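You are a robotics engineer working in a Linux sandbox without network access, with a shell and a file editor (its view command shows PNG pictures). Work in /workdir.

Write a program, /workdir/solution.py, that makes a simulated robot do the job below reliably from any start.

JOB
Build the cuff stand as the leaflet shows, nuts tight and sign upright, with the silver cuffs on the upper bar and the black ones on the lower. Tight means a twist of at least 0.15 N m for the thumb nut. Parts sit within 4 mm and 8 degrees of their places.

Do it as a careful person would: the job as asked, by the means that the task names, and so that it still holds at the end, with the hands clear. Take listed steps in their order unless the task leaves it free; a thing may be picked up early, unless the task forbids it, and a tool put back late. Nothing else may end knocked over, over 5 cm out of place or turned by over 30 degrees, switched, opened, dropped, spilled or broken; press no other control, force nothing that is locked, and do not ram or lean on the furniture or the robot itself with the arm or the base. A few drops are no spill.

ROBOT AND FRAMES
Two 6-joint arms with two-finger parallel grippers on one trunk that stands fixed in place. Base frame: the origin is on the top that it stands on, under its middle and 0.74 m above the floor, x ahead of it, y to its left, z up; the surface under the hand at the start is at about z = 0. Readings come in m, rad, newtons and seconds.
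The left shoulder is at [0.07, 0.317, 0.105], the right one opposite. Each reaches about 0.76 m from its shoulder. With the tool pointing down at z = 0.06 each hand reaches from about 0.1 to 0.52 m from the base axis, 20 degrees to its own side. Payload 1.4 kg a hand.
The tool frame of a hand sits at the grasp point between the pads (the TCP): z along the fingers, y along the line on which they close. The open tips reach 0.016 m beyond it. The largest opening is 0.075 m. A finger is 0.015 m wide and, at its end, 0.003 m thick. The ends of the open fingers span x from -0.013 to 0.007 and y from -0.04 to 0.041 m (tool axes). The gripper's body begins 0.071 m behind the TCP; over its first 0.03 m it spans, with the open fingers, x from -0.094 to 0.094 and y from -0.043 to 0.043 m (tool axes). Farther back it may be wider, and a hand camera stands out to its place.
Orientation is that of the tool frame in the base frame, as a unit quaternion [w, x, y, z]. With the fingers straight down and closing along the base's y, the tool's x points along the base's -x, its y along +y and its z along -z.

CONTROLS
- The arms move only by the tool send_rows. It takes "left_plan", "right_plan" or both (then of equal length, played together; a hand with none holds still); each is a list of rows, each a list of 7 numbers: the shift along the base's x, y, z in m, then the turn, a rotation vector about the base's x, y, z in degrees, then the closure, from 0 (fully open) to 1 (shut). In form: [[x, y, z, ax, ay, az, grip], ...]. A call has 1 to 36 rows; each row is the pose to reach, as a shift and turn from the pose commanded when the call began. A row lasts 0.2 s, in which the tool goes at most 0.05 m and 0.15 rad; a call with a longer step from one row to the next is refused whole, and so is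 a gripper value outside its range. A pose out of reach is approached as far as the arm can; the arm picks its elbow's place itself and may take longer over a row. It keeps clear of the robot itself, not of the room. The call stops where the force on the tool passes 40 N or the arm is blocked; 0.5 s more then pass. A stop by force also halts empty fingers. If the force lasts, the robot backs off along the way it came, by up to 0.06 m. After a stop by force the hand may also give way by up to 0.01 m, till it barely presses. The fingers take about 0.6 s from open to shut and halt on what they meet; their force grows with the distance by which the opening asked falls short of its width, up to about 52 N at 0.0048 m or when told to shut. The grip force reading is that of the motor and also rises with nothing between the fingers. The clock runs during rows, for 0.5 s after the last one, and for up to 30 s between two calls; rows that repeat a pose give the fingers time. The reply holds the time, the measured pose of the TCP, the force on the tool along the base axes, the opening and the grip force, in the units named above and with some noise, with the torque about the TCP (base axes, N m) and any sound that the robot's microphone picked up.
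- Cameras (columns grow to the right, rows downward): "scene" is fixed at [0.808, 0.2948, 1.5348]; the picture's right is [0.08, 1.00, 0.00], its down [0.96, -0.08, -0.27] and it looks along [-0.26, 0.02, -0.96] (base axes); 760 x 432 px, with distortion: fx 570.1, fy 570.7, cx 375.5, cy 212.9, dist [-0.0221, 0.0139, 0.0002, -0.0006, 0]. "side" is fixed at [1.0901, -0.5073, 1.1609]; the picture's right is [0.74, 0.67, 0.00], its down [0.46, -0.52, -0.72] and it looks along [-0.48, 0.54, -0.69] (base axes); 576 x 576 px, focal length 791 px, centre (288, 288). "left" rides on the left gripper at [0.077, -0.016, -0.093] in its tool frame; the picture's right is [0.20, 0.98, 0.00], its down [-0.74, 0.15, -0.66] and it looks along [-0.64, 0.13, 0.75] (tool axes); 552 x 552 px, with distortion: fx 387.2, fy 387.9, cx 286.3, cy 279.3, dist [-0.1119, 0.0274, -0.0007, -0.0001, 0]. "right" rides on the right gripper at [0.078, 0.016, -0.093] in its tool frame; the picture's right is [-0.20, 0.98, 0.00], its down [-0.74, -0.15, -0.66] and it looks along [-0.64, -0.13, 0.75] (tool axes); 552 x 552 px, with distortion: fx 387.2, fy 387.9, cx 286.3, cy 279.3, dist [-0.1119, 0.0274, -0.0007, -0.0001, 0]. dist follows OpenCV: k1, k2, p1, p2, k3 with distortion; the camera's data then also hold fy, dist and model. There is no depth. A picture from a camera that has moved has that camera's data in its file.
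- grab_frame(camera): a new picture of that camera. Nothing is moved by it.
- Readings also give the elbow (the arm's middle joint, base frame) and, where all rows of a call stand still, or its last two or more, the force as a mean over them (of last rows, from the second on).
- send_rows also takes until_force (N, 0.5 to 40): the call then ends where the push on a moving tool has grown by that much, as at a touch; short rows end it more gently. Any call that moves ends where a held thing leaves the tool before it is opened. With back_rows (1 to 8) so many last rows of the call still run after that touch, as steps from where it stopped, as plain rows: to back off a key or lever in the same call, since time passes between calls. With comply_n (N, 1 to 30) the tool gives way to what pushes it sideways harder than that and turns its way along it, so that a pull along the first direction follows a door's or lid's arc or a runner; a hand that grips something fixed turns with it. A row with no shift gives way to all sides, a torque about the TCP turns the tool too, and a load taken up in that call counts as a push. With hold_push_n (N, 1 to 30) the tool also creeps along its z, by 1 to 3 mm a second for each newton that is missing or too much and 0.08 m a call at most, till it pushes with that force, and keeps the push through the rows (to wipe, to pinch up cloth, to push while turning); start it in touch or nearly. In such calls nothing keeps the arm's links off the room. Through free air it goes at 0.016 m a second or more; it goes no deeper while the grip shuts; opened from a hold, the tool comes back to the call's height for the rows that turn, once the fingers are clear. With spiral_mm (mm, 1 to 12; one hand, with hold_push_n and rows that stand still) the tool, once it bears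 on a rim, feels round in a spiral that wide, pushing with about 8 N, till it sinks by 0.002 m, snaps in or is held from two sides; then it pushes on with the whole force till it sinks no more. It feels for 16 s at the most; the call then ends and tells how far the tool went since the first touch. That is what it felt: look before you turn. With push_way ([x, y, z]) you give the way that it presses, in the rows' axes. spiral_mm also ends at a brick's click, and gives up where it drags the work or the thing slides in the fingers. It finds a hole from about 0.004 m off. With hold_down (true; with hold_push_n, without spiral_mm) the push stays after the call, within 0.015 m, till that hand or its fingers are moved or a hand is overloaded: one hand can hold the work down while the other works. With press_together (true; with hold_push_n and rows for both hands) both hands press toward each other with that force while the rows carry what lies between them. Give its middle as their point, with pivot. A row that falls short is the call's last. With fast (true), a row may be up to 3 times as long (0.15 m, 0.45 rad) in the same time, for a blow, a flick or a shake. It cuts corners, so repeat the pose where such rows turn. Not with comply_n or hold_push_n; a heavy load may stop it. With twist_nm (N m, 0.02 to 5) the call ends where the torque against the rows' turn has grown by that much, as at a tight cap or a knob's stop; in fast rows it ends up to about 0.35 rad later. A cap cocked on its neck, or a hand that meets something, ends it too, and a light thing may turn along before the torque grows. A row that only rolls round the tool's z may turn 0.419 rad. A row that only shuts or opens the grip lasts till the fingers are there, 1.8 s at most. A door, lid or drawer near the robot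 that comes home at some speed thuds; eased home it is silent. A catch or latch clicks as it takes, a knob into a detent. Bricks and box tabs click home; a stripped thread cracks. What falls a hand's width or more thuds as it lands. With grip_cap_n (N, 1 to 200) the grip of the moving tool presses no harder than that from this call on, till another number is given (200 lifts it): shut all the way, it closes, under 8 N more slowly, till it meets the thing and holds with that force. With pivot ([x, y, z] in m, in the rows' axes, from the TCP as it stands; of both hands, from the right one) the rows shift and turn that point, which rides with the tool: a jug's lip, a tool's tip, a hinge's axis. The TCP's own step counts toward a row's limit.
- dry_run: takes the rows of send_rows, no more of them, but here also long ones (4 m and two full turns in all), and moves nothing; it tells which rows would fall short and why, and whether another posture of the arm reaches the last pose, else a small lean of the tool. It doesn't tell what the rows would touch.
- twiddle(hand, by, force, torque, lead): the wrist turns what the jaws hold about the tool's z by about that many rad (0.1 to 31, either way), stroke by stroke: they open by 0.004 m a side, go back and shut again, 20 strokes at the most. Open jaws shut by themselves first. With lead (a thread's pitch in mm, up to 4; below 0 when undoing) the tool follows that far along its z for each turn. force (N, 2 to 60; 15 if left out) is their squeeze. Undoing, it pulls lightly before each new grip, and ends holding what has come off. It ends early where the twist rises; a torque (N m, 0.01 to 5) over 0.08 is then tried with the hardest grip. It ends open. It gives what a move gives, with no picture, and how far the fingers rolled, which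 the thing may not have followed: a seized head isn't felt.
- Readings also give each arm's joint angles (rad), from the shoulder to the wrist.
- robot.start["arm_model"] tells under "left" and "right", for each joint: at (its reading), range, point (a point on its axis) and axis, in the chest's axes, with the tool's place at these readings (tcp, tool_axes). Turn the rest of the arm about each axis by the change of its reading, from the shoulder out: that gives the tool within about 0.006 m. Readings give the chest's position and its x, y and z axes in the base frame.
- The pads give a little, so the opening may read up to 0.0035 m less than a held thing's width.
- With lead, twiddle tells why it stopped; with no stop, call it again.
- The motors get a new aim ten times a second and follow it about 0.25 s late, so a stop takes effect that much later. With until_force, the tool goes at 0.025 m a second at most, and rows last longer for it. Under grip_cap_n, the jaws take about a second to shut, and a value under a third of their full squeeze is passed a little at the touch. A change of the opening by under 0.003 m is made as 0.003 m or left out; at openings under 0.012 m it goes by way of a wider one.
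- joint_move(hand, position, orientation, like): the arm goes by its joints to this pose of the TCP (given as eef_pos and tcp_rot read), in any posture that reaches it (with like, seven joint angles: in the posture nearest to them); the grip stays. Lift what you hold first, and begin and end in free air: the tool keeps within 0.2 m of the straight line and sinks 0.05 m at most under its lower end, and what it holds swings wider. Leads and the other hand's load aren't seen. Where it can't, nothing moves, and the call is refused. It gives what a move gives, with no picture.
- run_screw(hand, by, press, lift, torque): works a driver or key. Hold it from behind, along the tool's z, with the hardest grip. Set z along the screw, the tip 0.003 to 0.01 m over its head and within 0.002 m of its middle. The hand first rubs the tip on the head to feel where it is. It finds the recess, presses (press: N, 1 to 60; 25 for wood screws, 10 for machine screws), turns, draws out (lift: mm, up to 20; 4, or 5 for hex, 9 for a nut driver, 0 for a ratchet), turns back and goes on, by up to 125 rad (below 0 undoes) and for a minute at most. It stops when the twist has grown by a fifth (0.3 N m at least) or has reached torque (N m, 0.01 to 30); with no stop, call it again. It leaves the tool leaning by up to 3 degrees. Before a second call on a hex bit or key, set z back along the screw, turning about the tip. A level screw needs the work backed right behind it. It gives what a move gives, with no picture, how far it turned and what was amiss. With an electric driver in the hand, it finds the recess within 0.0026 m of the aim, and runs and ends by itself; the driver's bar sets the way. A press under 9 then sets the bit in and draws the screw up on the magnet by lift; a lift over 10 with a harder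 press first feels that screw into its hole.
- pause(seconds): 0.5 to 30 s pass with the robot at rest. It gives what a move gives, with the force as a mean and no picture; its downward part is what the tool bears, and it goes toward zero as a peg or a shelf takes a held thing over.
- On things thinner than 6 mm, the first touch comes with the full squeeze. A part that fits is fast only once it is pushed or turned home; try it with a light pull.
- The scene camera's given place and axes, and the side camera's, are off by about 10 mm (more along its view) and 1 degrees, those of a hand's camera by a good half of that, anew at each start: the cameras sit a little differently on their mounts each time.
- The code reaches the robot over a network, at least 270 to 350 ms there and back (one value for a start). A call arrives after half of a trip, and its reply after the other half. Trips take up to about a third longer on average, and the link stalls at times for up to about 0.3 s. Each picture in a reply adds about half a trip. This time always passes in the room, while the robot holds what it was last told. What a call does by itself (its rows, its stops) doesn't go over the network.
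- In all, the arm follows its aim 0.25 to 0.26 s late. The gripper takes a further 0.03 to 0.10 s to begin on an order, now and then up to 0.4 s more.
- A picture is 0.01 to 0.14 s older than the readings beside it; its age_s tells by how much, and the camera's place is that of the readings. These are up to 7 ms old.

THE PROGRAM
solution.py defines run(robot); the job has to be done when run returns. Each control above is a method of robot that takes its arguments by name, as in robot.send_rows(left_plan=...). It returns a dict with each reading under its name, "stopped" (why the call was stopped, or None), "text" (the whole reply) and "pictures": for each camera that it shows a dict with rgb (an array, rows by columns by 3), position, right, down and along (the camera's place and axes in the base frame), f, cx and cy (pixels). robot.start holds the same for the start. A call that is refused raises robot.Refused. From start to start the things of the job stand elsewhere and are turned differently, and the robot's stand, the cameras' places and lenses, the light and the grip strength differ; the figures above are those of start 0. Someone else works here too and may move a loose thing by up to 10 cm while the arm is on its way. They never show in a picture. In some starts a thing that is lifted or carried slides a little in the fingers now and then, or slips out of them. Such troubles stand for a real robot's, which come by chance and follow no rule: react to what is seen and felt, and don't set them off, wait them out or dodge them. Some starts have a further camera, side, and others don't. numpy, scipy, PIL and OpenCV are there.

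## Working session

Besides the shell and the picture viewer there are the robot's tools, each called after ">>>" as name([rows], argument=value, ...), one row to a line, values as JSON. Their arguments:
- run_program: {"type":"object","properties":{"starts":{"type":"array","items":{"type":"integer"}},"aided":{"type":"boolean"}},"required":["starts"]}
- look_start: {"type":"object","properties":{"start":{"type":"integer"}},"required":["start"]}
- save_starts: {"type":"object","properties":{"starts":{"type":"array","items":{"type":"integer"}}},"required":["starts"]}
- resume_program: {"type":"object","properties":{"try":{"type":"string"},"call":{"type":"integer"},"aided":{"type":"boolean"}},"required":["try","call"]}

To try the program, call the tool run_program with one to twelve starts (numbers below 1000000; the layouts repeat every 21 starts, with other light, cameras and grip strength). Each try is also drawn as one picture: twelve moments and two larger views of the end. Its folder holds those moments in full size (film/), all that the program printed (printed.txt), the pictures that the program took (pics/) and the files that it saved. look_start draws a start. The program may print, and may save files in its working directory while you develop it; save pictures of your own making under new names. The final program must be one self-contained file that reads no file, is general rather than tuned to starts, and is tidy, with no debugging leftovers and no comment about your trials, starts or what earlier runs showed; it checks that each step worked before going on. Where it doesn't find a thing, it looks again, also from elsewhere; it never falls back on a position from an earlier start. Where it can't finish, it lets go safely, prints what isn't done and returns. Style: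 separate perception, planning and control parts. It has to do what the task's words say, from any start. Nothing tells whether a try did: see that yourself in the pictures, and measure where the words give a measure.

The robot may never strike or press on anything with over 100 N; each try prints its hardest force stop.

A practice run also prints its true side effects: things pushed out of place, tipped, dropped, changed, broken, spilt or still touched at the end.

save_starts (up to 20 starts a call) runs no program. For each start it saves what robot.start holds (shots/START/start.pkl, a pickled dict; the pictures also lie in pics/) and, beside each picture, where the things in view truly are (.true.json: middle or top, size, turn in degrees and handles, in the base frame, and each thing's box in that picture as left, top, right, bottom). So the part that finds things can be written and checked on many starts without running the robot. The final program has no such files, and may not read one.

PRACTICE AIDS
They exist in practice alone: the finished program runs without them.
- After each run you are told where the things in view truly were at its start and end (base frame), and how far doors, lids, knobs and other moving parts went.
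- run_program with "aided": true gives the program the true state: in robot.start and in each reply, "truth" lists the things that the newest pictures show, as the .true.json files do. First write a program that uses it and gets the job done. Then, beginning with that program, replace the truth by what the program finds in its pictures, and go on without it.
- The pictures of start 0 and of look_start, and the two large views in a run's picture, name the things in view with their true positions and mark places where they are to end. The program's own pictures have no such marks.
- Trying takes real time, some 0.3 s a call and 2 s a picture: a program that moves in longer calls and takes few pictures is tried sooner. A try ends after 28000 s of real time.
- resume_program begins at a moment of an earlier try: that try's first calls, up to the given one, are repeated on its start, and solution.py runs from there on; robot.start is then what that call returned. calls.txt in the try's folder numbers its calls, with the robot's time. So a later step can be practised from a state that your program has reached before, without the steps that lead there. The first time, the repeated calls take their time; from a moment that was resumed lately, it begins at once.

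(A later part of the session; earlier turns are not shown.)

```bash
cd /workdir && for f in dev/drv.py dev/x3.py dev/sim.py dev/simall.sh dev/aid.py dev/p1.py dev/truth.py dev/ov.py dev/use.sh dev/mont.py; do echo "### $f"; cat $f; done
```

```text
### dev/drv.py
"""dev only: runs the job with checkpoints and overlays"""
from aid import *
from i_job import *
import glob,traceback
class Counter:
    def __init__(s,robot,n=0): s.r=robot; s.n=n; s.start=robot.start; s.Refused=robot.Refused; s.truth=[]; s.time=robot.start.get('time',0)
    def __getattr__(s,name):
        def f(**k):
            s.n+=1; out=getattr(s.r,name)(**k); s.last=name; s.time=out.get('time',s.time)
            if out.get('truth'): s.truth=out['truth']
            return out
        return f
NAMES={v:k for k,v in KINDS.items()}
def save(job,robot,tag):
    job.hand.play([job.hand.target]); b=job.belief; h=job.hand
    idx=lambda x:None if x is None else -1 if x is b.hand else b.bodies.index(x)
    st=dict(tag=tag,n=robot.n,time=h.reply['time'],pos=h.reply['left_eef_pos'],model=robot.start['arm_model'],errors=b.errors,P=b.P,load=b.load,
        bodies=[(x.name,NAMES.get(x.kind),x.T,idx(x.parent)) for x in b.bodies],hand=(h.aim,h.target,h.trim,h.asked_opening,h.squeeze),held=idx(job.held),done=job.done,posture=b.posture)
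    pickle.dump(st,open('ck_%04d.pkl'%robot.n,'wb')); print('== CHECKPOINT',tag,'call',robot.n,'t',st['time'],flush=True)
def load(raw):
    t=raw.start['time']
    for f in sorted(glob.glob('/workdir/runs/*/ck_*.pkl'))[::-1]:
        st=pickle.load(open(f,'rb'))
        if abs(st['time']-t)<3 and np.abs(np.subtract(st['pos'],raw.start['left_eef_pos'])).max()<.004: break
    else: raise SystemExit('no checkpoint for t=%s'%t)
    print('resumed',f,st['tag'],np.subtract(st['pos'],raw.start['left_eef_pos'])*1000); robot=Counter(raw,st['n']); robot.start=dict(raw.start,arm_model=st['model']); job=Job(robot); b=job.belief; h=job.hand
    for name,k,T,p in st['bodies'][len(b.bodies):]: b.add(name,KINDS.get(k))
    get=lambda i:None if i is None else b.hand if i<0 else b.bodies[i]
    for x,(name,k,T,p) in zip(b.bodies,st['bodies']): x.name,x.T,x.parent=name,T,get(p)
    b.errors,b.P,b.load,b.posture=st['errors'],st['P'],st['load'],st['posture']; h.aim,h.target,h.trim,h.asked_opening,h.squeeze=st['hand']; job.held=get(st['held']); job.done=st['done']
    job.planner.keep_out(b['board'].T,read_pose(raw.start,'right'))
    return robot,job
def overlays(job,robot):
    eyes=job.eyes; b=job.belief; snap=eyes.snap; see=eyes.see; cur={}
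    def snap2():
        snap(); cur.update(n=robot.n,items={}); print('    PIC',robot.n)
    def see2(body,*a,**k):
        r=see(body,*a,**k); cur['items'][body]=r
        rec=[(x.name,NAMES[x.kind],b.between(b.camera,x).T,cur['items'].get(x)) for x in b.things()]
        pickle.dump(dict(things=rec,opening=b.opening,camera=b.camera.T,world=b.where(b.camera),truth=robot.truth),open('v_%03d.pkl'%cur['n'],'wb')); return r
    eyes.snap=snap2; eyes.see=see2
def begin(raw):
    if raw.start.get('time',0)>1: robot,job=load(raw)
    else:
        robot=Counter(raw); job=Job(robot); b=job.belief
        from p1 import layout
        s=int(os.getcwd().split('start')[-1])%21
        for k,T in layout(s):
            flat=T[2,2]>.999 or k in('short','tall')
            b.place(b.add(k,KINDS[k]),T,level_spread(T,(3,3,.3 if flat else 3),(.2,.2,2) if flat else 8))
        job.planner.keep_out(b['board'].T,read_pose(raw.start,'right'))
    overlays(job,robot); return robot,job
def steps(job,robot,todo):
    for name,f in todo:
        if name in job.done: continue
        print('==== STEP',name,flush=True); f(); job.done.append(name); save(job,robot,name)
### dev/x3.py
from drv import *
def run(raw):
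    robot,job=begin(raw); b=job.belief
    todo=[('survey',job.survey),('base',job.place_base),('room',job.make_room)]
    for s in LEAFLET:
        todo.append((s.name,lambda s=s:job.fit(s)))
        if s.kind is NUT: todo.append((s.name+' tight',lambda s=s:job.screw_down(b[s.name],b[s.seat])))
    try: steps(job,robot,todo)
    except Trouble: traceback.print_exc(file=sys.stdout)
### dev/sim.py
"""dev only: runs the real job code without physics or pictures, to test the planning. python3 dev/sim.py [-v] layouts..."""
import os; os.environ['OMP_NUM_THREADS']=os.environ['OPENBLAS_NUM_THREADS']='1'
from aid import *
import g_control; g_control.VERBOSE=False
from i_job import *
from p1 import layout
from truth import start
import traceback,io,contextlib
POOLS={}
def make(s,jitter=0):
    class R: pass
    r=R(); r.start=start(s%21); job=Job(r); b=job.belief; h=job.hand; job.planner.pools=POOLS
    rnd=np.random.default_rng(s); b.errors*=0
    for k,T in layout(s%21): b.place(b.add(k,KINDS[k]),T,spread(1,1))
    if s>=21:
        job.planner.random=rnd; b.errors[0]=rnd.standard_normal(6)*b.OFFSET_DOUBT; b.foot.T=b.foot.T@shift(*rnd.standard_normal(2)*.006)
        for x in rnd.permutation([x for x in b.things() if x.kind.rests])[:2]:
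            for _ in range(50):
                T=shift(*rnd.uniform(-.07,.07,2))@x.T; c=carry(inverse(b['board'].T)@T,x.kind.shape.corners)
                if job.planner.room(x).side_gaps(x.kind,T[None])[0]>.005 and (np.abs(c[:,:2])<[.42,.17]).all(): x.T=T; break
    b.P*=1e-4
    job.planner.keep_out(b['board'].T,read_pose(r.start,'right'))
    job.t=0; job.pics=0; job.worst=(1,''); job.tag=''
    def play(readings,opening=None,push=0.,**stops):
        q=np.array(readings); job.t+=.2*len(q)+.9
        if (np.minimum(q-b.arm.limits[:,0],b.arm.limits[:,1]-q)<0).any(): raise Trouble('JOINT LIMIT')
        if opening is not None:
            h.asked_opening=opening
            if opening>0: b.opening=opening
            else: b.opening=job.width
        h.target=b.posture=q[-1]; tight=[x for x in b.things() if x.kind is NUT and x.parent not in(None,b.hand) and apart(b.where(x),h.T)[0]<.03]
        tz=.08
        if tight:
            x=tight[0]
            if x.T[2,3]<(x.parent.kind.body+52.2)*MM: tz=.5
        h.reply={'left_torque':[0,0,tz],'time':job.t}; return False
    h.play=play; job.width=.02
    class E:
        def snap(s): job.pics+=1
        def see_fingers(s): pass
        def share_in_view(s,x): return 1.
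        def see(s,x,*a,**k): b.P*=1e-4; return True
    job.eyes=E()
    take,cb,sd=job.take,job.carry_base,job.screw_down
    def take2(body,grasp): job.width=grasp.width-.001; take(body,grasp)
    def cb2(plan): job.width=plan.grasp.width; cb(plan)
    def sd2(*a): job.width=.023; sd(*a)
    job.take,job.carry_base,job.screw_down=take2,cb2,sd2
    return job
if __name__=='__main__':
  V='-v' in sys.argv
  for s in [int(a) for a in sys.argv[1:] if a!='-v']:
    job=make(s); b=job.belief; t0=time.time(); out=io.StringIO(); res='OK'
    try:
        with contextlib.redirect_stdout(out):
            job.survey(); print('@base',end=' '); job.place_base(); job.make_room()
            for st in LEAFLET:
                print('@'+st.name.replace(' ','_'),end=' '); job.fit(st)
                if st.kind is NUT: job.screw_down(b[st.name],b[st.seat])
    except Trouble as e:
        res='FAIL %s'%e
        if V: traceback.print_exc()
    W=b['base'].T; v=W[:3,3]-b.arm.foot
    log=' '.join(l if not l[-1].isdigit() else ' '.join(l.split()[:-1])+' %.1f'%float(l.split()[-1]) for l in out.getvalue().split('\n') if l.startswith(('@','direct','detour','aside'))).replace('direct ','').replace('detour ','/')
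    print(s,res,'| r %.2f brg %.0f rel %.0f'%(np.linalg.norm(v[:2]),heading(v)/DEG,wrap(heading(W[:3,1])-heading(v))/DEG),'sim %.0fs pics %d cpu %.0fs |'%(job.t,job.pics,time.time()-t0),log,flush=True)
### dev/simall.sh
#!/bin/bash
cd /workdir; printf '%s\n' "$@" | xargs -P2 -n3 python3 dev/sim.py 2>&1 | sort -n | sed -e 's/sunk 0.0 //; s/@first_/@1/g; s/@second_/@2/g; s/_cuff//g; s/_post//g; s/lower_/l/g; s/upper_/u/g; s/inf \//\//g'
### dev/aid.py
"""dev only: truth adapter and recorder"""
import sys,pickle,time,json,os; sys.path[:0]=['/workdir/src','/workdir/dev']
from g_control import *
np.set_printoptions(precision=2,suppress=True,linewidth=200)
K=np.repeat([1000,57.3],3)
def draw(pic,items,sc=1):
    im=cv2.resize(pic.rgb[:,:,::-1].astype(np.uint8),None,fx=sc,fy=sc,interpolation=cv2.INTER_CUBIC)
    for sh,T,scr,col in items:
        for u in Sight(pic,sh,T,scr).pixels: cv2.circle(im,np.int32(((u+.5)*sc-.5)*16),10,col,-1,cv2.LINE_AA,4)
    return im
KINDS=dict(board=BOARD,holder=HOLDER,base=BASE,sign=SIGN,short=SHORT_POST,tall=TALL_POST,bar=BAR,nut=NUT,silver=SILVER_CUFF,black=BLACK_CUFF)
def true_poses(things):
    """list of (key, pose) from a truth list; tilts are guessed from the nearest board edge"""
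    out=[]; B=[t for t in things if t['name']=='green work board']
    for t in things:
        c=np.array(t['centre']); Rz=turn(Z,t['yaw']*DEG); n=t['name']; T=pose(c)@Rz
        if n=='green work board': out.append(('board',pose([*c[:2],.009])@Rz))
        elif n=='stand base': out.append(('base',T@shift(z=.013)))
        elif n=='sign holder': out.append(('holder',T@shift(z=-.007)))
        elif n=='cream sign': out.append(('sign',T@shift(z=-.0005)))
        elif n.endswith('post'):
            L=t['size'][2]; R=turn(X,-np.pi/2) if t['tilt']>45 else pose()
            out.append((n.split()[0],pose(c)@R@shift(z=.02-L/2)))
        elif n in('velvet bar','thumb nut','silver cuff','black polish cuff'):
            key={'velvet bar':'bar','thumb nut':'nut','silver cuff':'silver','black polish cuff':'black'}[n]
            if 3<t['tilt']<60 and B:
                off=c[:2]-B[0]['centre'][:2]; out_dir=np.sign(off[0])*X if .17-abs(off[0])<.42-abs(off[1]) else np.sign(off[1])*Y
                T=pose(c)@turn(np.cross(Z,out_dir),t['tilt']*DEG)@Rz
            if key in('silver','black'): T=T@shift(z=-.0015)
            out.append((key,T))
    return out
### dev/p1.py
from aid import *
from truth import things,start
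def layout(s):
    ts=things(s)
    for k in (s+21,):
        if k<40: ts+=[t for t in things(k) if not any(np.linalg.norm(np.subtract(t['centre'],o['centre']))<.004 and t['name']==o['name'] for o in ts)]
    L=true_poses(ts); D=dict(L)
    if 'holder' not in D and 'sign' in D: L.append(('holder',D['sign']@shift(z=-.0275)))
    if 'board' not in D and 'sign' in D: L.append(('board',shift(*(D['sign'][:2,3]-[.095,.07]),.009)@turn(Z,np.pi/2)))
    return L
def world(s):
    d=start(1); arm=Arm(d['arm_model']['left'],np.array(d['chest position']))
    b=Belief(arm,np.zeros(6)); b.errors*=0; b.P*=1e-4; pl=Planner(b)
    for k,T in layout(s): b.place(b.add(k,KINDS[k]),T,spread(1,1))
    pl.keep_out(b['board'].T,read_pose(d,'right')); return b,pl
if __name__=='__main__':
  pools={}
  for s in map(int,sys.argv[1:]):
    b,pl=world(s); pl.pools=pools; t0=time.time(); base=b['base']
    o='now %.1f'%pl.stand_strain(base.T); p=pl.base_move()
    if not p.grasp: print(s,o,'NO BASE MOVE'); continue
    W=p.way[-1]; v=W[:3,3]-b.arm.foot
    o+=' base %.1f (%.1f) lift %.0f move %.0f r %.2f rel %.0f %.0fs|'%(p.cost,pl.stand_strain(W),(p.way[1][2,3]-W[2,3])*1000,apart(W,base.T)[0]*1000,np.linalg.norm(v[:2]),wrap(heading(W[:3,1])-heading(v))/DEG,time.time()-t0); base.T=W
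    places={'base':W}; done=[]
    for step in LEAFLET:
        way=places[step.seat]@step.way; places[step.name]=way[-1]; ways=[way@t for t in step.kind.twins]
        c=[(pl.transfer(step.kind,x.T,ways,pl.room(x)).cost,i,x) for i,x in enumerate(b.things()) if x.kind is step.kind and x not in done]
        if not c: continue
        cost,_,body=min(c); o+=' %s %.1f'%(body.name,cost)
        if cost>4 and step.kind.rests: o+='/%.1f'%pl.regrasp(step.kind,body.T,ways,pl.room(body)).cost
        body.T=way[-1]; done.append(body)
        if step.kind is NUT: st=pl.nut_stroke(body); o+='[%d@%.0f]'%(6*len(st)-6,180-lean(st[0])/DEG)
    print(s,o,'%.0fs'%(time.time()-t0),flush=True)
### dev/truth.py
import json,glob,pickle,sys
import numpy as np
def things(s):
    out=[]
    for f in sorted(glob.glob(f'/workdir/shots/{s}/pics/*.true.json')):
        for t in json.load(open(f))['things']:
            if not any(o['name']==t['name'] and o['centre']==t['centre'] for o in out): out.append(t)
    return out
def start(s): return pickle.load(open(f'/workdir/shots/{s}/start.pkl','rb'))
if __name__=='__main__':
    for s in map(int,sys.argv[1:]):
        d=start(s)
        print('==',s,d['left_eef_pos'],d['right_eef_pos'],list(d['pictures']), d['pictures']['scene']['position'])
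        for t in sorted(things(s),key=lambda t:t['name']):
            print('  ',t['name'],{k:v for k,v in t.items() if k not in('name','box')})
### dev/ov.py
"""python3 dev/ov.py run cols scale calls... : overlays of the belief on a run's pictures -> dev/m.png"""
from aid import *
from mont import mont
import glob
def rundir(n): return glob.glob('/workdir/runs/%03d_*'%int(n))[0]
def picture(run,n,cam='left'):
    d=rundir(run); fs=sorted(glob.glob(f'{d}/pics/*_{cam}.json')); vs=sorted(glob.glob(f'{d}/v_*.pkl'))
    ns=[int(l.split()[1]) for l in open(f'{d}/printed.txt') if l.startswith('    PIC')]; f=fs[len(fs)-len(ns)+ns.index(n)]
    j=json.load(open(f)); j['rgb']=cv2.imread(f[:-4]+'png')[:,:,::-1]; return Picture(j)
def view(run,n):
    v=pickle.load(open(f'{rundir(run)}/v_{n:03d}.pkl','rb')); hs=hand_shape(v['opening'])[0]
    v['screens']=lambda i:[(hs,inverse(v['camera']),.0008)]+[(KINDS[k].shape,T,.0007) for j,(_,k,T,_) in enumerate(v['things']) if j!=i and k!='board']
    return v
if __name__=='__main__':
    run,cols,sc=sys.argv[1],int(sys.argv[2]),float(sys.argv[3]); ims=[]
    for n in map(int,sys.argv[4:]):
        v=view(run,n); im=draw(picture(run,n),[(KINDS[k].shape,T,v['screens'](i),{True:(0,255,0),False:(0,0,255),None:(255,200,0)}[None if r is None else bool(r)]) for i,(_,k,T,r) in enumerate(v['things']) if k!='board'],sc)
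        cv2.putText(im,str(n),(4,14),0,.5,(0,255,255),1); ims.append(im)
    mont(ims,'/workdir/dev/m.png',cols)
### dev/use.sh
#!/bin/bash
# make solution.py a stub that runs a dev script
echo "import sys; sys.path[:0]=['/workdir/src','/workdir/dev']
from $1 import run" > /workdir/solution.py
### dev/mont.py
import cv2,sys,glob,numpy as np,os
def mont(files,out,cols=3,scale=1.0,rot=False):
    ims=[]
    for f in files:
        im=cv2.imread(f) if isinstance(f,str) else f
        if rot: im=im[::-1,::-1].copy()
        im=cv2.resize(im,None,fx=scale,fy=scale,interpolation=cv2.INTER_CUBIC if scale>1 else cv2.INTER_AREA)
        if isinstance(f,str): cv2.putText(im,os.path.basename(f)[:-4],(4,14),0,0.5,(0,255,255),1)
        ims.append(im)
    H=max(i.shape[0] for i in ims);W=max(i.shape[1] for i in ims)
    rows=(len(ims)+cols-1)//cols
    M=np.zeros((rows*H,cols*W,3),np.uint8)
    for k,im in enumerate(ims): M[k//cols*H:k//cols*H+im.shape[0],k%cols*W:k%cols*W+im.shape[1]]=im
    cv2.imwrite(out,M)
if __name__=='__main__':
    cols=int(sys.argv[1]);sc=float(sys.argv[2]);mont(sys.argv[3:],'/workdir/dev/m.png',abs(cols),sc,cols<0)
```

```bash
cd /workdir && cat solution.py && du -sh runs shots && df -h /workdir | tail -1
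```

```text
import sys; sys.path[:0]=['/workdir/src','/workdir/dev']
from x3 import run
495M	runs
214M	shots
/dev/vda        252G  2.2G   79G   3% /
```

>>> run_program(starts=[0,2,3,4,5,6,7,8,10,11,14,16], aided=true)

```text
start 0: the program ran to its end; ended at 63 s after 25 calls; force stops 0; side effects: none; picture: runs/032_start0/film.png
truly, at the start (base frame, m): stand base middle [0.247, 0.296, 0.022], turned 7.0 degrees; short post middle [0.313, 0.571, 0.019], turned -63.0 degrees; velvet bar middle [0.166, 0.052, 0.027], turned 84.0 degrees; black polish cuff middle [0.45, -0.063, 0.04], turned 140.0 degrees; black polish cuff middle [0.453, 0.029, 0.04], turned 91.0 degrees; tall post middle [0.242, 0.613, 0.019], turned -7.0 degrees; velvet bar middle [0.394, 0.102, 0.032], turned 6.0 degrees; silver cuff middle [0.483, 0.523, 0.04], turned 90.0 degrees; silver cuff middle [0.513, 0.716, 0.04], turned -57.0 degrees; cream sign middle [0.454, 0.414, 0.037], turned 91.0 degrees; thumb nut middle [0.518, 0.427, 0.015], turned -145.0 degrees; thumb nut middle [0.428, 0.189, 0.015], turned -6.0 degrees; cuff stand leaflet middle [0.072, 0.639, 0.133], turned 89.0 degrees; boxed cuff middle [0.235, -0.345, 0.034], turned 180.0 degrees; boxed cuff middle [0.235, -0.44, 0.034], turned 180.0 degrees; green work board middle [0.36, 0.343, 0.005], turned 91.0 degrees
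truly, at the end (base frame, m): stand base middle [0.247, 0.296, 0.022], turned 7.0 degrees; short post middle [0.313, 0.571, 0.019], turned -63.0 degrees; velvet bar middle [0.166, 0.052, 0.027], turned 84.0 degrees; black polish cuff middle [0.45, -0.063, 0.04], turned 140.0 degrees; black polish cuff middle [0.453, 0.029, 0.04], turned 91.0 degrees; tall post middle [0.242, 0.613, 0.019], turned -7.0 degrees; velvet bar middle [0.394, 0.102, 0.032], turned 6.0 degrees; silver cuff middle [0.483, 0.523, 0.04], turned 90.0 degrees; silver cuff middle [0.513, 0.716, 0.04], turned -57.0 degrees; cream sign middle [0.454, 0.414, 0.037], turned 91.0 degrees; thumb nut middle [0.518, 0.427, 0.015], turned -145.0 degrees; thumb nut middle [0.428, 0.189, 0.015], turned -6.0 degrees; green work board middle [0.36, 0.343, 0.005], turned 91.0 degrees; boxed cuff middle [0.235, -0.345, 0.034], turned 180.0 degrees; boxed cuff middle [0.235, -0.44, 0.034], turned 180.0 degrees; sign holder middle [0.454, 0.414, 0.016], turned 91.0 degrees
.2  0.5  0.2] F [-4.8, 4.1, -0.8] T [0.05, 0.05, 0.07] w 0.0751 0.1
    PIC 19
      see fingers None share 0.96 n 150 off [-0. -0. -0.  0. -0.  0.] 
      see black True share 0.92 n 178 off [ 0.1  1.8 -0.3 -0.  -0.1 -0.9] sd [3.7 3.9 1.7 0.4 0.4 2.1]
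     > 9 rows t 42.8 trail [ 0.2 -1.4 -1.4] [-0.   0.3 -0.  -0.3 -0.3 -0.5] F [2.7, -3.4, 1.8] T [-0.04, 0.06, -0.05] w 0.0751 0.0
    PIC 21
      see fingers None share 0.92 n 150 off [-0. -0. -0.  0.  0.  0.] 
      see bar True share 0.90 n 320 off [-0.3 -0.3  2.1  0.2  1.7 -0.1] sd [3.7 3.5 3.2 8.  8.  8. ]
     > 1 rows t 45.6 trail [ 0.  -1.3 -1.4] [-0.   0.4 -0.1 -0.2 -0.4 -0.6] F [2.4, -3.1, 0.9] T [-0.06, -0.01, -0.03] w 0.0751 0.1
== CHECKPOINT survey call 22 t 45.6
==== STEP base
     > 10 rows t 60.0 trail [-0.9 -0.9  0.4] [ 0.3  0.1 -0.2  0.4  0.2  0.5] F [3.3, 0.1, 1.9] T [0.05, 0.09, 0.03] w 0.0688 0.0
    PIC 24
      see fingers None share 0.98 n 150 off [ 0.2 -0.1 -0.2  0.  -0.   0. ] 
      see base True share 0.99 n 222 off [-0.7 -0.1  0.1 -0.   0.   0.1] sd [1.2 0.7 0.6 0.2 0.3 0.2]
     > 4 rows t 62.7 trail [-0.8 -0.   6.1] [ 0.  -0.3 -1.3  1.7  0.1  0. ] F [-1.8, -0.3, 1.1] T [0.04, 0.02, 0.06] w 0.0688 0.0 left hand out of reach, approached as far as the arm can: row 4 (row 4: the arm would meet the robot's body; short by 0.006 m and 0.0 rad)
Traceback (most recent call last):
  File "/workdir/dev/x3.py", line 8, in run
    try: steps(job,robot,todo)
         ~~~~~^^^^^^^^^^^^^^^^
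  File "/workdir/dev/drv.py", line 56, in steps
    print('==== STEP',name,flush=True); f(); job.done.append(name); save(job,robot,name)
                                        ~^^
  File "/workdir/src/i_job.py", line 28, in place_base
    self.carry_base(plan)
    ~~~~~~~~~~~~~~~^^^^^^
  File "/workdir/src/h_skills.py", line 109, in carry_base
    hand.settle(shift(z=0.004) @ base.T @ plan.grasp.T)
    ~~~~~~~~~~~^^^^^^^^^^^^^^^^^^^^^^^^^^^^^^^^^^^^^^^^
  File "/workdir/src/g_control.py", line 102, in settle
    self.line(T)
    ~~~~~~~~~^^^
  File "/workdir/src/g_control.py", line 94, in line
    return self.play(self.paced([self.target, *self.belief.readings_for(postures)], pace), opening, push, **stops)
           ~~~~~~~~~^^^^^^^^^^^^^^^^^^^^^^^^^^^^^^^^^^^^^^^^^^^^^^^^^^^^^^^^^^^^^^^^^^^^^^^^^^^^^^^^^^^^^^^^^^^^^^
  File "/workdir/src/g_control.py", line 67, in play
    raise Trouble(f"the arm was stopped ({reply['stopped'] or 'out of reach'})")
a_geometry.Trouble: the arm was stopped (out of reach)

start 2: the program ran to its end; ended at 711 s after 342 calls; force stops 0; side effects: cs nut1 is still touched; picture: runs/032_start2/film.png
truly, at the start (base frame, m): stand base middle [0.286, 0.338, 0.022], turned -72.0 degrees; short post middle [0.31, 0.579, 0.019], turned -71.0 degrees; velvet bar middle [0.19, 0.071, 0.032], turned 114.0 degrees; black polish cuff middle [0.524, -0.009, 0.04], turned -178.0 degrees; black polish cuff middle [0.521, 0.297, 0.04], turned 128.0 degrees; tall post middle [0.24, 0.621, 0.019], turned -13.0 degrees; velvet bar middle [0.342, -0.022, 0.032], turned 115.0 degrees; silver cuff middle [0.452, 0.633, 0.04], turned -101.0 degrees; silver cuff middle [0.377, 0.744, 0.04], turned -114.0 degrees; cream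 sign middle [0.45, 0.42, 0.037], turned 90.0 degrees; thumb nut middle [0.498, 0.498, 0.015], turned -150.0 degrees; thumb nut middle [0.52, 0.101, 0.015], turned 131.0 degrees; cuff stand leaflet middle [0.036, 0.616, 0.133], turned 93.0 degrees; boxed cuff middle [0.235, -0.345, 0.034], turned 180.0 degrees; boxed cuff middle [0.235, -0.44, 0.034], turned 180.0 degrees; green work board middle [0.355, 0.35, 0.005], turned 90.0 degrees
truly, at the end (base frame, m): stand base middle [0.358, 0.257, 0.022], turned -51.0 degrees; short post middle [0.341, 0.243, 0.084], turned 39.0 degrees; velvet bar middle [0.4, 0.289, 0.203], turned 128.0 degrees; black polish cuff middle [0.524, -0.009, 0.04], turned -178.0 degrees; black polish cuff middle [0.521, 0.297, 0.04], turned 128.0 degrees; tall post middle [0.399, 0.289, 0.126], turned -52.0 degrees; velvet bar middle [0.341, 0.243, 0.118], turned 129.0 degrees; silver cuff middle [0.462, 0.583, 0.04], turned -98.0 degrees; silver cuff middle [0.377, 0.744, 0.04], turned -114.0 degrees; cream sign middle [0.307, 0.217, 0.047], turned -51.0 degrees; thumb nut middle [0.341, 0.243, 0.147], turned -89.0 degrees; thumb nut middle [0.396, 0.289, 0.248], turned 139.0 degrees; boxed cuff middle [0.235, -0.345, 0.034], turned 180.0 degrees; boxed cuff middle [0.235, -0.44, 0.034], turned 180.0 degrees; green work board middle [0.355, 0.35, 0.005], turned 90.0 degrees; sign holder middle [0.449, 0.42, 0.016], turned 90.0 degrees
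 [ 0.2  0.1 -0.4  0.9  0.5  0.8] F [-4.1, -0.3, -3.6] T [0.03, 0.03, 0.05] w 0.022 29.8
     > 2 rows t 698.2 trail [-0.6  0.6 -1. ] [-0.  -0.   0.2  0.   0.2  0. ] F [3.6, -1.3, 3.4] T [-0.01, 0.04, 0.03] w 0.022 30.2
     > 2 rows t 699.4 trail [0.2 0.4 0.4] [ 0.   0.  -0.1  0.   0.2  0. ] F [-3.2, -1.1, -3.4] T [-0.01, 0.0, 0.0] w 0.022 29.5
    PIC 335
      see tall post True share 0.76 n 48 off [-0.3  0.2 -0.4  0.  -0.   0.1] sd [1.1 1.  0.5 0.2 0.2 0.5]
      see nut True share 0.97 n 70 off [ 0. -0. -0. -0. -0. -0.] sd [0.2 0.4 0.2 0.2 0.3 0.9]
near -3 0 [-0.28  1.31  0.69]
     > 4 rows t 702.2 trail [ 5.9 -0.4  4.3] [ 0.   0.  -0.4 -1.3  0.1 -0.1] F [1.9, -0.8, 8.5] T [-0.05, 0.14, -0.03] w 0.022 29.6
entered [ 5.29 10.63  4.07]
     > 3 rows t 703.6 trail [2.3 0.6 0. ] [-0.  -0.1  0.3 -0.8  0.2 -0. ] F [-5.9, 1.0, -5.4] T [0.02, -0.1, 0.05] w 0.022 30.0
     > 3 rows t 705.0 trail [ 1.4 -0.4  0.5] [-0.2  0.  -0.1 -0.3 -0.5 -0.5] F [6.3, -0.8, 5.2] T [0.02, 0.02, -0.05] w 0.022 29.6
     > 2 rows t 706.2 trail [ 0.  -0.5 -0.6] [-0.1 -0.2  0.4 -0.4 -0.4 -0.4] F [5.0, -0.5, 3.8] T [-0.01, 0.06, -0.06] w 0.022 29.3
    PIC 340
      see tall post True share 0.97 n 52 off [ 0.7  0.2  0.1  0.  -0.  -0.1] sd [1.1 1.  0.5 0.2 0.2 0.5]
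      see nut True share 0.99 n 69 off [-0.1 -0.1 -0.   0.1 -0.  -0. ] sd [0.2 0.4 0.2 0.2 0.3 0.9]
near 3 0 [-0.67  0.37 -0.76]
     > 4 rows t 709.0 trail [4.5 0.5 3.9] [-0.1 -0.4  0.1 -1.5  0.2 -0.1] F [3.7, 0.0, 8.2] T [-0.01, 0.05, -0.06] w 0.022 29.5
entered [ 1.87 -1.58  3.85]
     > 3 rows t 710.4 trail [0.3 1.3 1. ] [-0.1 -0.3  0.3 -0.5  0.3 -0. ] F [-4.5, 0.4, -6.0] T [0.03, -0.06, -0.01] w 0.022 29.0
Traceback (most recent call last):
  File "/workdir/dev/x3.py", line 8, in run
    try: steps(job,robot,todo)
         ~~~~~^^^^^^^^^^^^^^^^
  File "/workdir/dev/drv.py", line 56, in steps
    print('==== STEP',name,flush=True); f(); job.done.append(name); save(job,robot,name)
                                        ~^^
  File "/workdir/dev/x3.py", line 6, in <lambda>
    todo.append((s.name,lambda s=s:job.fit(s)))
                                   ~~~~~~~^^^
  File "/workdir/src/i_job.py", line 77, in fit
    (self.slide_on if isinstance(step.kind, Cuff) else self.insert)(seat, way)
    ~~~~~~~~~~~~~~~~~~~~~~~~~~~~~~~~~~~~~~~~~~~~~~~~~~~~~~~~~~~~~~~^^^^^^^^^^^
  File "/workdir/src/h_skills.py", line 166, in insert
    raise Trouble(f'the {self.held.name} does not go in')
a_geometry.Trouble: the nut does not go in

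start 3: the program ran to its end; ended at 1083 s after 427 calls; force stops 0; side effects: cs bar0 is still touched; cs nut1 is still touched; picture: runs/032_start3/film.png
truly, at the start (base frame, m): stand base middle [0.295, 0.35, 0.022], turned 90.0 degrees; short post middle [0.31, 0.579, 0.019], turned -75.0 degrees; velvet bar middle [0.212, 0.126, 0.032], turned 131.0 degrees; black polish cuff middle [0.457, 0.167, 0.04], turned -151.0 degrees; black polish cuff middle [0.505, 0.332, 0.04], turned -174.0 degrees; tall post middle [0.24, 0.621, 0.019], turned -18.0 degrees; velvet bar middle [0.45, -0.019, 0.032], turned -161.0 degrees; silver cuff middle [0.449, 0.523, 0.04], turned -10.0 degrees; silver cuff middle [0.479, 0.681, 0.04], turned 133.0 degrees; cream sign middle [0.45, 0.42, 0.037], turned 90.0 degrees; thumb nut middle [0.341, 0.101, 0.015], turned -57.0 degrees; thumb nut middle [0.399, 0.247, 0.015], turned 89.0 degrees; green work board middle [0.355, 0.35, 0.005], turned 90.0 degrees; sign holder middle [0.45, 0.42, 0.016], turned 90.0 degrees; boxed cuff middle [0.235, -0.345, 0.034], turned 180.0 degrees; boxed cuff middle [0.235, -0.44, 0.034], turned 180.0 degrees
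truly, at the end (base frame, m): stand base middle [0.342, 0.324, 0.022], turned -136.0 degrees; short post middle [0.327, 0.34, 0.084], turned -47.0 degrees; velvet bar middle [0.377, 0.303, 0.203], turned -135.0 degrees; black polish cuff middle [0.457, 0.168, 0.04], turned -151.0 degrees; black polish cuff middle [0.289, 0.473, 0.04], turned -106.0 degrees; tall post middle [0.378, 0.296, 0.127], turned 44.0 degrees; velvet bar middle [0.326, 0.34, 0.118], turned -140.0 degrees; silver cuff middle [0.449, 0.524, 0.04], turned -10.0 degrees; silver cuff middle [0.479, 0.682, 0.04], turned 133.0 degrees; cream sign middle [0.297, 0.371, 0.047], turned 44.0 degrees; thumb nut middle [0.327, 0.34, 0.147], turned -134.0 degrees; thumb nut middle [0.377, 0.306, 0.232], turned 22.0 degrees; boxed cuff middle [0.235, -0.345, 0.034], turned 180.0 degrees; boxed cuff middle [0.235, -0.44, 0.034], turned 180.0 degrees; green work board middle [0.355, 0.351, 0.005], turned 90.0 degrees; sign holder middle [0.45, 0.421, 0.016], turned 90.0 degrees
 -0.1 -1.9 -0.7  0.1] F [-2.7, 0.0, 0.2] T [-0.01, 0.1, -0.04] w 0.0348 0.0
     > 18 rows t 1040.4 trail [-4.  -3.2  1.5] [ 0.  -0.8  0.6  0.1 -0.6  1.2] F [-4.9, -4.1, -2.3] T [0.01, 0.0, 0.0] w 0.0 8.9
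     > 18 rows t 1044.9 trail [ 5.9 -5.2  3.7] [ 0.1 -0.2 -0.4 -1.7 -0.9 -0. ] F [-3.3, -0.3, 1.2] T [-0.01, 0.07, -0.04] w 0.0348 0.0
     > 18 rows t 1049.5 trail [-3.4 -3.9  1.4] [ 0.2 -0.7  0.7 -0.1 -0.6  1.4] F [-3.9, -4.2, -2.2] T [0.01, -0.01, 0.09] w 0.0 13.6
     > 18 rows t 1053.9 trail [ 6.7 -5.   3.9] [ 0.2 -0.7  0.4 -2.7 -0.6 -0. ] F [-2.9, -0.2, 1.7] T [0.01, 0.07, -0.01] w 0.0348 0.1
    PIC 420
      see fingers None share 0.99 n 107 off [ 0. -0. -0.  0. -0. -0.] 
      see upper nut False share 0.40 n 50 off [-2.7  3.2 -4.5 -0.2  0.1 -0.8] sd [1.3 1.5 1.1 0.6 0.7 3.3]
STROKE 28 [  0.88  -0.23 193.68] 0.1971
     > 2 rows t 1056.1 trail [ 6.4 -4.8  3.9] [ 0.2 -0.6  0.2 -2.4 -0.6  0. ] F [-1.8, -0.4, 3.4] T [0.01, 0.09, -0.08] w 0.0348 0.0
     > 18 rows t 1060.6 trail [-2.9 -3.7  1.7] [ 0.2 -0.2  0.   0.5 -0.7  1. ] F [1.2, -2.7, 2.0] T [0.05, 0.04, 0.09] w 0.0 13.3
     > 18 rows t 1065.2 trail [ 6.1 -4.3  4.5] [ 0.1 -0.6  0.1 -2.3 -0.6 -0.2] F [-3.6, -2.5, 1.3] T [0.11, 0.01, 0.01] w 0.0348 0.1
     > 18 rows t 1069.7 trail [-3.  -3.3  1.8] [ 0.1 -0.2 -0.1  0.6 -0.6  0.7] F [-4.4, -4.8, -3.8] T [0.01, 0.01, 0.09] w 0.0 22.8
     > 18 rows t 1074.2 trail [ 6.5 -4.9  4.6] [ 0.1 -0.4 -0.2 -2.1 -0.7  0.2] F [-3.2, -1.2, 2.2] T [0.0, 0.12, -0.09] w 0.0348 0.1
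     > 18 rows t 1078.6 trail [-3.  -3.1  2. ] [ 0.   0.  -0.3  1.  -0.8  0.4] F [-4.4, -3.2, -3.7] T [0.0, -0.01, 0.06] w 0.0 4.5
     > 18 rows t 1083.1 trail [ 8.2 -5.7  4.7] [ 0.2 -0.1 -0.5 -2.2 -0.6  0.2] F [-1.8, 0.3, 0.5] T [-0.03, 0.07, -0.08] w 0.0348 0.1
Traceback (most recent call last):
  File "/workdir/dev/x3.py", line 8, in run
    try: steps(job,robot,todo)
         ~~~~~^^^^^^^^^^^^^^^^
  File "/workdir/dev/drv.py", line 56, in steps
    print('==== STEP',name,flush=True); f(); job.done.append(name); save(job,robot,name)
                                        ~^^
  File "/workdir/dev/x3.py", line 7, in <lambda>
    if s.kind is NUT: todo.append((s.name+' tight',lambda s=s:job.screw_down(b[s.name],b[s.seat])))
                                                              ~~~~~~~~~~~~~~^^^^^^^^^^^^^^^^^^^^^
  File "/workdir/src/h_skills.py", line 220, in screw_down
    raise Trouble(f'the {nut.name} does not get tight')
a_geometry.Trouble: the upper nut does not get tight

start 4: the program ran to its end; ended at 1128 s after 497 calls; force stops 0; side effects: none; picture: runs/032_start4/film.png
truly, at the start (base frame, m): stand base middle [0.247, 0.471, 0.022], turned 90.0 degrees; short post middle [0.262, 0.7, 0.019], turned -72.0 degrees; velvet bar middle [0.199, 0.238, 0.032], turned 74.0 degrees; black polish cuff middle [0.368, 0.223, 0.04], turned 65.0 degrees; black polish cuff middle [0.405, 0.136, 0.04], turned 126.0 degrees; tall post middle [0.192, 0.742, 0.019], turned -16.0 degrees; velvet bar middle [0.293, 0.201, 0.032], turned 90.0 degrees; silver cuff middle [0.404, 0.348, 0.04], turned 42.0 degrees; silver cuff middle [0.29, 0.818, 0.04], turned -157.0 degrees; cream sign middle [0.402, 0.542, 0.037], turned 90.0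 degrees; thumb nut middle [0.435, 0.487, 0.015], turned -91.0 degrees; thumb nut middle [0.451, 0.731, 0.015], turned -87.0 degrees; cuff stand leaflet middle [-0.039, 0.736, 0.133], turned 79.0 degrees; boxed cuff middle [0.185, -0.34, 0.034], turned 180.0 degrees; boxed cuff middle [0.185, -0.245, 0.034], turned 180.0 degrees; green work board middle [0.307, 0.471, 0.005], turned 90.0 degrees
truly, at the end (base frame, m): stand base middle [0.287, 0.456, 0.022], turned -21.0 degrees; short post middle [0.28, 0.435, 0.084], turned -20.0 degrees; velvet bar middle [0.28, 0.435, 0.118], turned 160.0 degrees; black polish cuff middle [0.228, 0.455, 0.113], turned 159.0 degrees; black polish cuff middle [0.332, 0.416, 0.113], turned 159.0 degrees; tall post middle [0.306, 0.505, 0.126], turned -22.0 degrees; velvet bar middle [0.305, 0.505, 0.203], turned 156.0 degrees; silver cuff middle [0.255, 0.527, 0.198], turned -24.0 degrees; silver cuff middle [0.358, 0.482, 0.198], turned 156.0 degrees; cream sign middle [0.266, 0.397, 0.048], turned -21.0 degrees; thumb nut middle [0.306, 0.505, 0.232], turned 176.0 degrees; thumb nut middle [0.28, 0.435, 0.147], turned -51.0 degrees; green work board middle [0.307, 0.471, 0.005], turned 90.0 degrees; boxed cuff middle [0.185, -0.34, 0.034], turned 180.0 degrees; boxed cuff middle [0.185, -0.245, 0.034], turned 180.0 degrees; sign holder middle [0.404, 0.542, 0.016], turned 90.0 degrees
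, -0.09, -0.07] w 0.0643 22.4
     > 2 rows t 1110.8 trail [-0.1 -0.2 -0.2] [-0.1 -0.2  0.1 -0.1 -0.2 -0.2] F [0.3, 0.3, -2.7] T [-0.01, -0.05, -0.02] w 0.0643 22.3
    PIC 487
      see lower bar True share 0.88 n 31 off [ 0.  -0.3  0.5  0.3  0.1 -0.2] sd [0.7 1.  0.7 0.7 0.4 0.5]
      see black True share 0.80 n 122 off [-0.2  0.4  0.4 -0.1 -0.  -0.2] sd [0.6 0.4 0.5 0.7 0.6 0.7]
off [ 0.69  0.36 -0.4 ] [ 0.04  0.3  -0.09]
     > 6 rows t 1114.1 trail [-1.4 -0.2  0.4] [-0.  -0.4  0.2  0.2  0.1 -0.4] F [-3.3, 0.2, -3.6] T [-0.06, -0.01, -0.09] w 0.0643 22.4
     > 2 rows t 1115.4 trail [-0.9  0.8  0.9] [-0.1 -0.  -0.1  0.1  0.2 -0.3] F [-1.9, -1.1, -3.4] T [0.0, -0.01, -0.01] w 0.0643 22.2
    PIC 490
      see base True share 0.84 n 157 off [0.2 0.5 0.5 0.1 0.  0. ] sd [0.7 0.7 0.5 0.1 0.2 0.1]
      see lower bar True share 0.90 n 50 off [-0.  -0.5  0.2  0.1 -0.1 -0.1] sd [0.6 0.8 0.5 0.6 0.3 0.4]
      see black True share 0.81 n 109 off [-0.1  0.3  0.4  0.   0.1 -0.1] sd [0.5 0.4 0.5 0.6 0.6 0.6]
off [-0.54  1.    0.64] [ 0.28 -0.25 -0.03]
     > 5 rows t 1118.9 trail [-0.7 -0.7  0.4] [ 0.2  0.1 -0.2  0.4  0.2  0.4] F [-3.5, -0.1, -2.4] T [-0.08, -0.01, -0.04] w 0.0643 22.7
    PIC 492
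      see base True share 0.84 n 142 off [ 0.5 -0.2  0.3 -0.   0.  -0.2] sd [0.7 0.6 0.5 0.1 0.1 0.1]
      see lower bar True share 0.82 n 149 off [-0.  -0.2  0.2  0.   0.1 -0. ] sd [0.5 0.4 0.4 0.3 0.3 0.3]
      see black True share 0.68 n 86 off [-0.3  0.1  0.4  0.  -0.1  0. ] sd [0.5 0.4 0.5 0.6 0.5 0.6]
off [ 0.3  -0.12  0.43] [ 0.04 -0.1   0.27]
     > 4 rows t 1122.1 trail [-0.4 -0.2  0.8] [ 0.1  0.2 -0.3  0.4  0.2  0.5] F [0.1, 1.0, 1.3] T [-0.05, 0.03, 0.04] w 0.0643 22.2
     > 2 rows t 1123.4 trail [-0.5  0.1  0.1] [-0.   0.3 -0.3  0.3  0.1  0.5] F [-1.3, -0.8, -1.7] T [0.0, 0.02, 0.02] w 0.0751 0.0
     > 5 rows t 1125.2 trail [ 0.  -0.7 -0.1] [ 0.1  0.2 -0.2  0.3 -0.1  0.2] F [0.1, 1.8, -3.3] T [-0.05, -0.06, -0.07] w 0.0751 0.0
    PIC 496
      see fingers None share 0.97 n 150 off [-0.1  0.   0.1 -0.   0.   0. ] 
      see base True share 0.90 n 163 off [ 0.6  0.5  0.5  0.1 -0.1 -0.2] sd [0.8 0.7 0.5 0.1 0.2 0.1]
      see second black cuff True share 0.86 n 112 off [ 1.1 -0.2  0.2 -0.5 -1.8 -0.5] sd [1.5 1.5 1.5 2.  2.  2. ]
fitted [ 0.68 -0.19  0.18 -0.11 -0.88 -0.14]
     > 1 rows t 1127.5 trail [ 0.1 -0.7  0. ] [ 0.2  0.2 -0.2  0.2  0.   0.2] F [-0.1, 1.7, -1.1] T [-0.03, -0.04, -0.03] w 0.0751 0.0
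== CHECKPOINT second black cuff call 497 t 1127.5

start 5: the program ran to its end; ended at 37 s after 20 calls; force stops 0; side effects: none; picture: runs/032_start5/film.png
truly, at the start (base frame, m): stand base middle [0.243, 0.305, 0.022], turned 177.0 degrees; short post middle [0.31, 0.579, 0.019], turned -57.0 degrees; velvet bar middle [0.25, 0.08, 0.032], turned 90.0 degrees; black polish cuff middle [0.425, 0.192, 0.04], turned 36.0 degrees; black polish cuff middle [0.446, -0.039, 0.04], turned 165.0 degrees; tall post middle [0.24, 0.621, 0.019], turned -4.0 degrees; velvet bar middle [0.347, -0.007, 0.032], turned -101.0 degrees; silver cuff middle [0.378, 0.517, 0.04], turned 125.0 degrees; silver cuff middle [0.546, 0.396, 0.036], turned 169.0 degrees; cream sign middle [0.45, 0.42, 0.037], turned 90.0 degrees; thumb nut middle [0.338, 0.439, 0.015], turned -105.0 degrees; thumb nut middle [0.519, 0.564, 0.015], turned -57.0 degrees; cuff stand leaflet middle [0.014, 0.653, 0.133], turned 87.0 degrees; boxed cuff middle [0.235, -0.345, 0.034], turned 180.0 degrees; boxed cuff middle [0.235, -0.44, 0.034], turned 180.0 degrees; green work board middle [0.355, 0.35, 0.005], turned 90.0 degrees
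truly, at the end (base frame, m): stand base middle [0.243, 0.305, 0.022], turned 177.0 degrees; short post middle [0.31, 0.579, 0.019], turned -57.0 degrees; velvet bar middle [0.25, 0.08, 0.032], turned 90.0 degrees; black polish cuff middle [0.425, 0.192, 0.04], turned 36.0 degrees; black polish cuff middle [0.446, -0.039, 0.04], turned 165.0 degrees; tall post middle [0.24, 0.621, 0.019], turned -4.0 degrees; velvet bar middle [0.347, -0.007, 0.032], turned -101.0 degrees; silver cuff middle [0.378, 0.517, 0.04], turned 125.0 degrees; silver cuff middle [0.546, 0.396, 0.036], turned 169.0 degrees; cream sign middle [0.45, 0.42, 0.037], turned 90.0 degrees; thumb nut middle [0.338, 0.439, 0.015], turned -105.0 degrees; thumb nut middle [0.519, 0.564, 0.015], turned -57.0 degrees; boxed cuff middle [0.235, -0.345, 0.034], turned 180.0 degrees; boxed cuff middle [0.235, -0.44, 0.034], turned 180.0 degrees; green work board middle [0.355, 0.35, 0.005], turned 90.0 degrees; sign holder middle [0.45, 0.42, 0.016], turned 90.0 degrees
9] [ 0.1 -0.   0.2 -0.   0.4  0.6] F [-4.7, -3.4, -2.6] T [0.09, 0.02, 0.06] w 0.075 0.1
    PIC 11
      see fingers None share 0.91 n 150 off [-0.1 -0.  -0.  -0.  -0.  -0. ] 
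      see sign True share 0.88 n 100 off [-0.3 -0.3 -1.2  0.2 -0.1  0.1] sd [3.7 3.4 1.2 0.4 0.4 2.1]
      see silver True share 0.73 n 220 off [-0.2  0.3  0.9 -4.1 -1.5 -0.8] sd [3.3 3.6 3.2 8.  8.  8. ]
     > 3 rows t 24.1 trail [-1.  -1.6  0.3] [ 0.1 -0.3  0.3  0.1 -0.1 -0.2] F [-6.3, -3.2, -1.6] T [-0.03, -0.01, -0.07] w 0.075 0.0
    PIC 13
      see fingers None share 0.95 n 150 off [-0.1 -0.   0.  -0.  -0.  -0. ] 
      see holder True share 0.88 n 103 off [-0.4 -0.3 -1.3  0.   0.   0.2] sd [3.5 3.4 1.  0.3 0.3 2.1]
     > 7 rows t 27.1 trail [ 1.1 -0.3 -1.2] [-0.1  0.1  0.2 -0.4 -0.3 -0.2] F [-0.5, -0.1, -3.1] T [-0.06, -0.07, -0.07] w 0.075 0.0
    PIC 15
      see fingers None share 0.92 n 150 off [-0. -0.  0. -0. -0. -0.] 
      see black True share 0.84 n 128 off [ 0.4  0.4 -0.9  0.1  0.   0.7] sd [3.9 3.7 1.5 0.4 0.4 2.1]
     > 7 rows t 30.4 trail [ 0.8 -1.4 -0.9] [ 0.1 -0.1  0.2 -0.7 -0.1 -0.3] F [4.2, -3.3, 2.3] T [0.0, 0.07, -0.06] w 0.075 0.1
    PIC 17
      see fingers None share 0.93 n 150 off [ 0. -0.  0. -0.  0. -0.] 
      see base True share 0.98 n 98 off [ 1.8 -0.2  0.3  0.2 -0.1  0.1] sd [2.4 1.6 1.4 0.4 0.3 0.2]
      see bar True share 0.88 n 419 off [-0.5  1.1  1.8 -0.   0.4 -0.1] sd [3.3 3.8 1.3 0.3 0.4 2. ]
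     > 8 rows t 34.2 trail [-2.3 -0.1  0.6] [ 0.2 -0.3  0.3  0.1 -0.   0.7] F [-4.0, 5.4, -1.8] T [-0.01, 0.03, 0.03] w 0.075 0.0
    PIC 19
      see fingers None share 0.96 n 150 off [-0. -0.  0. -0. -0. -0.] 
      see bar True share 0.89 n 386 off [ 0.8 -1.7 -0.4 -0.1 -0.  -0.2] sd [3.5 3.8 1.1 0.3 0.3 2. ]
      see black True share 0.87 n 186 off [-0.9  1.1 -0.2 -0.  -0.  -0.5] sd [3.5 3.5 0.7 0.3 0.3 2. ]
     > 1 rows t 36.6 trail [-2.2 -0.2  0.7] [ 0.1 -0.3  0.2  0.1 -0.   0.7] F [-3.0, 3.0, -1.7] T [0.04, 0.07, 0.04] w 0.075 0.0
== CHECKPOINT survey call 20 t 36.6
==== STEP base
Traceback (most recent call last):
  File "/workdir/dev/x3.py", line 8, in run
    try: steps(job,robot,todo)
         ~~~~~^^^^^^^^^^^^^^^^
  File "/workdir/dev/drv.py", line 56, in steps
    print('==== STEP',name,flush=True); f(); job.done.append(name); save(job,robot,name)
                                        ~^^
  File "/workdir/src/i_job.py", line 27, in place_base
    raise Trouble('no way to turn the base')
a_geometry.Trouble: no way to turn the base

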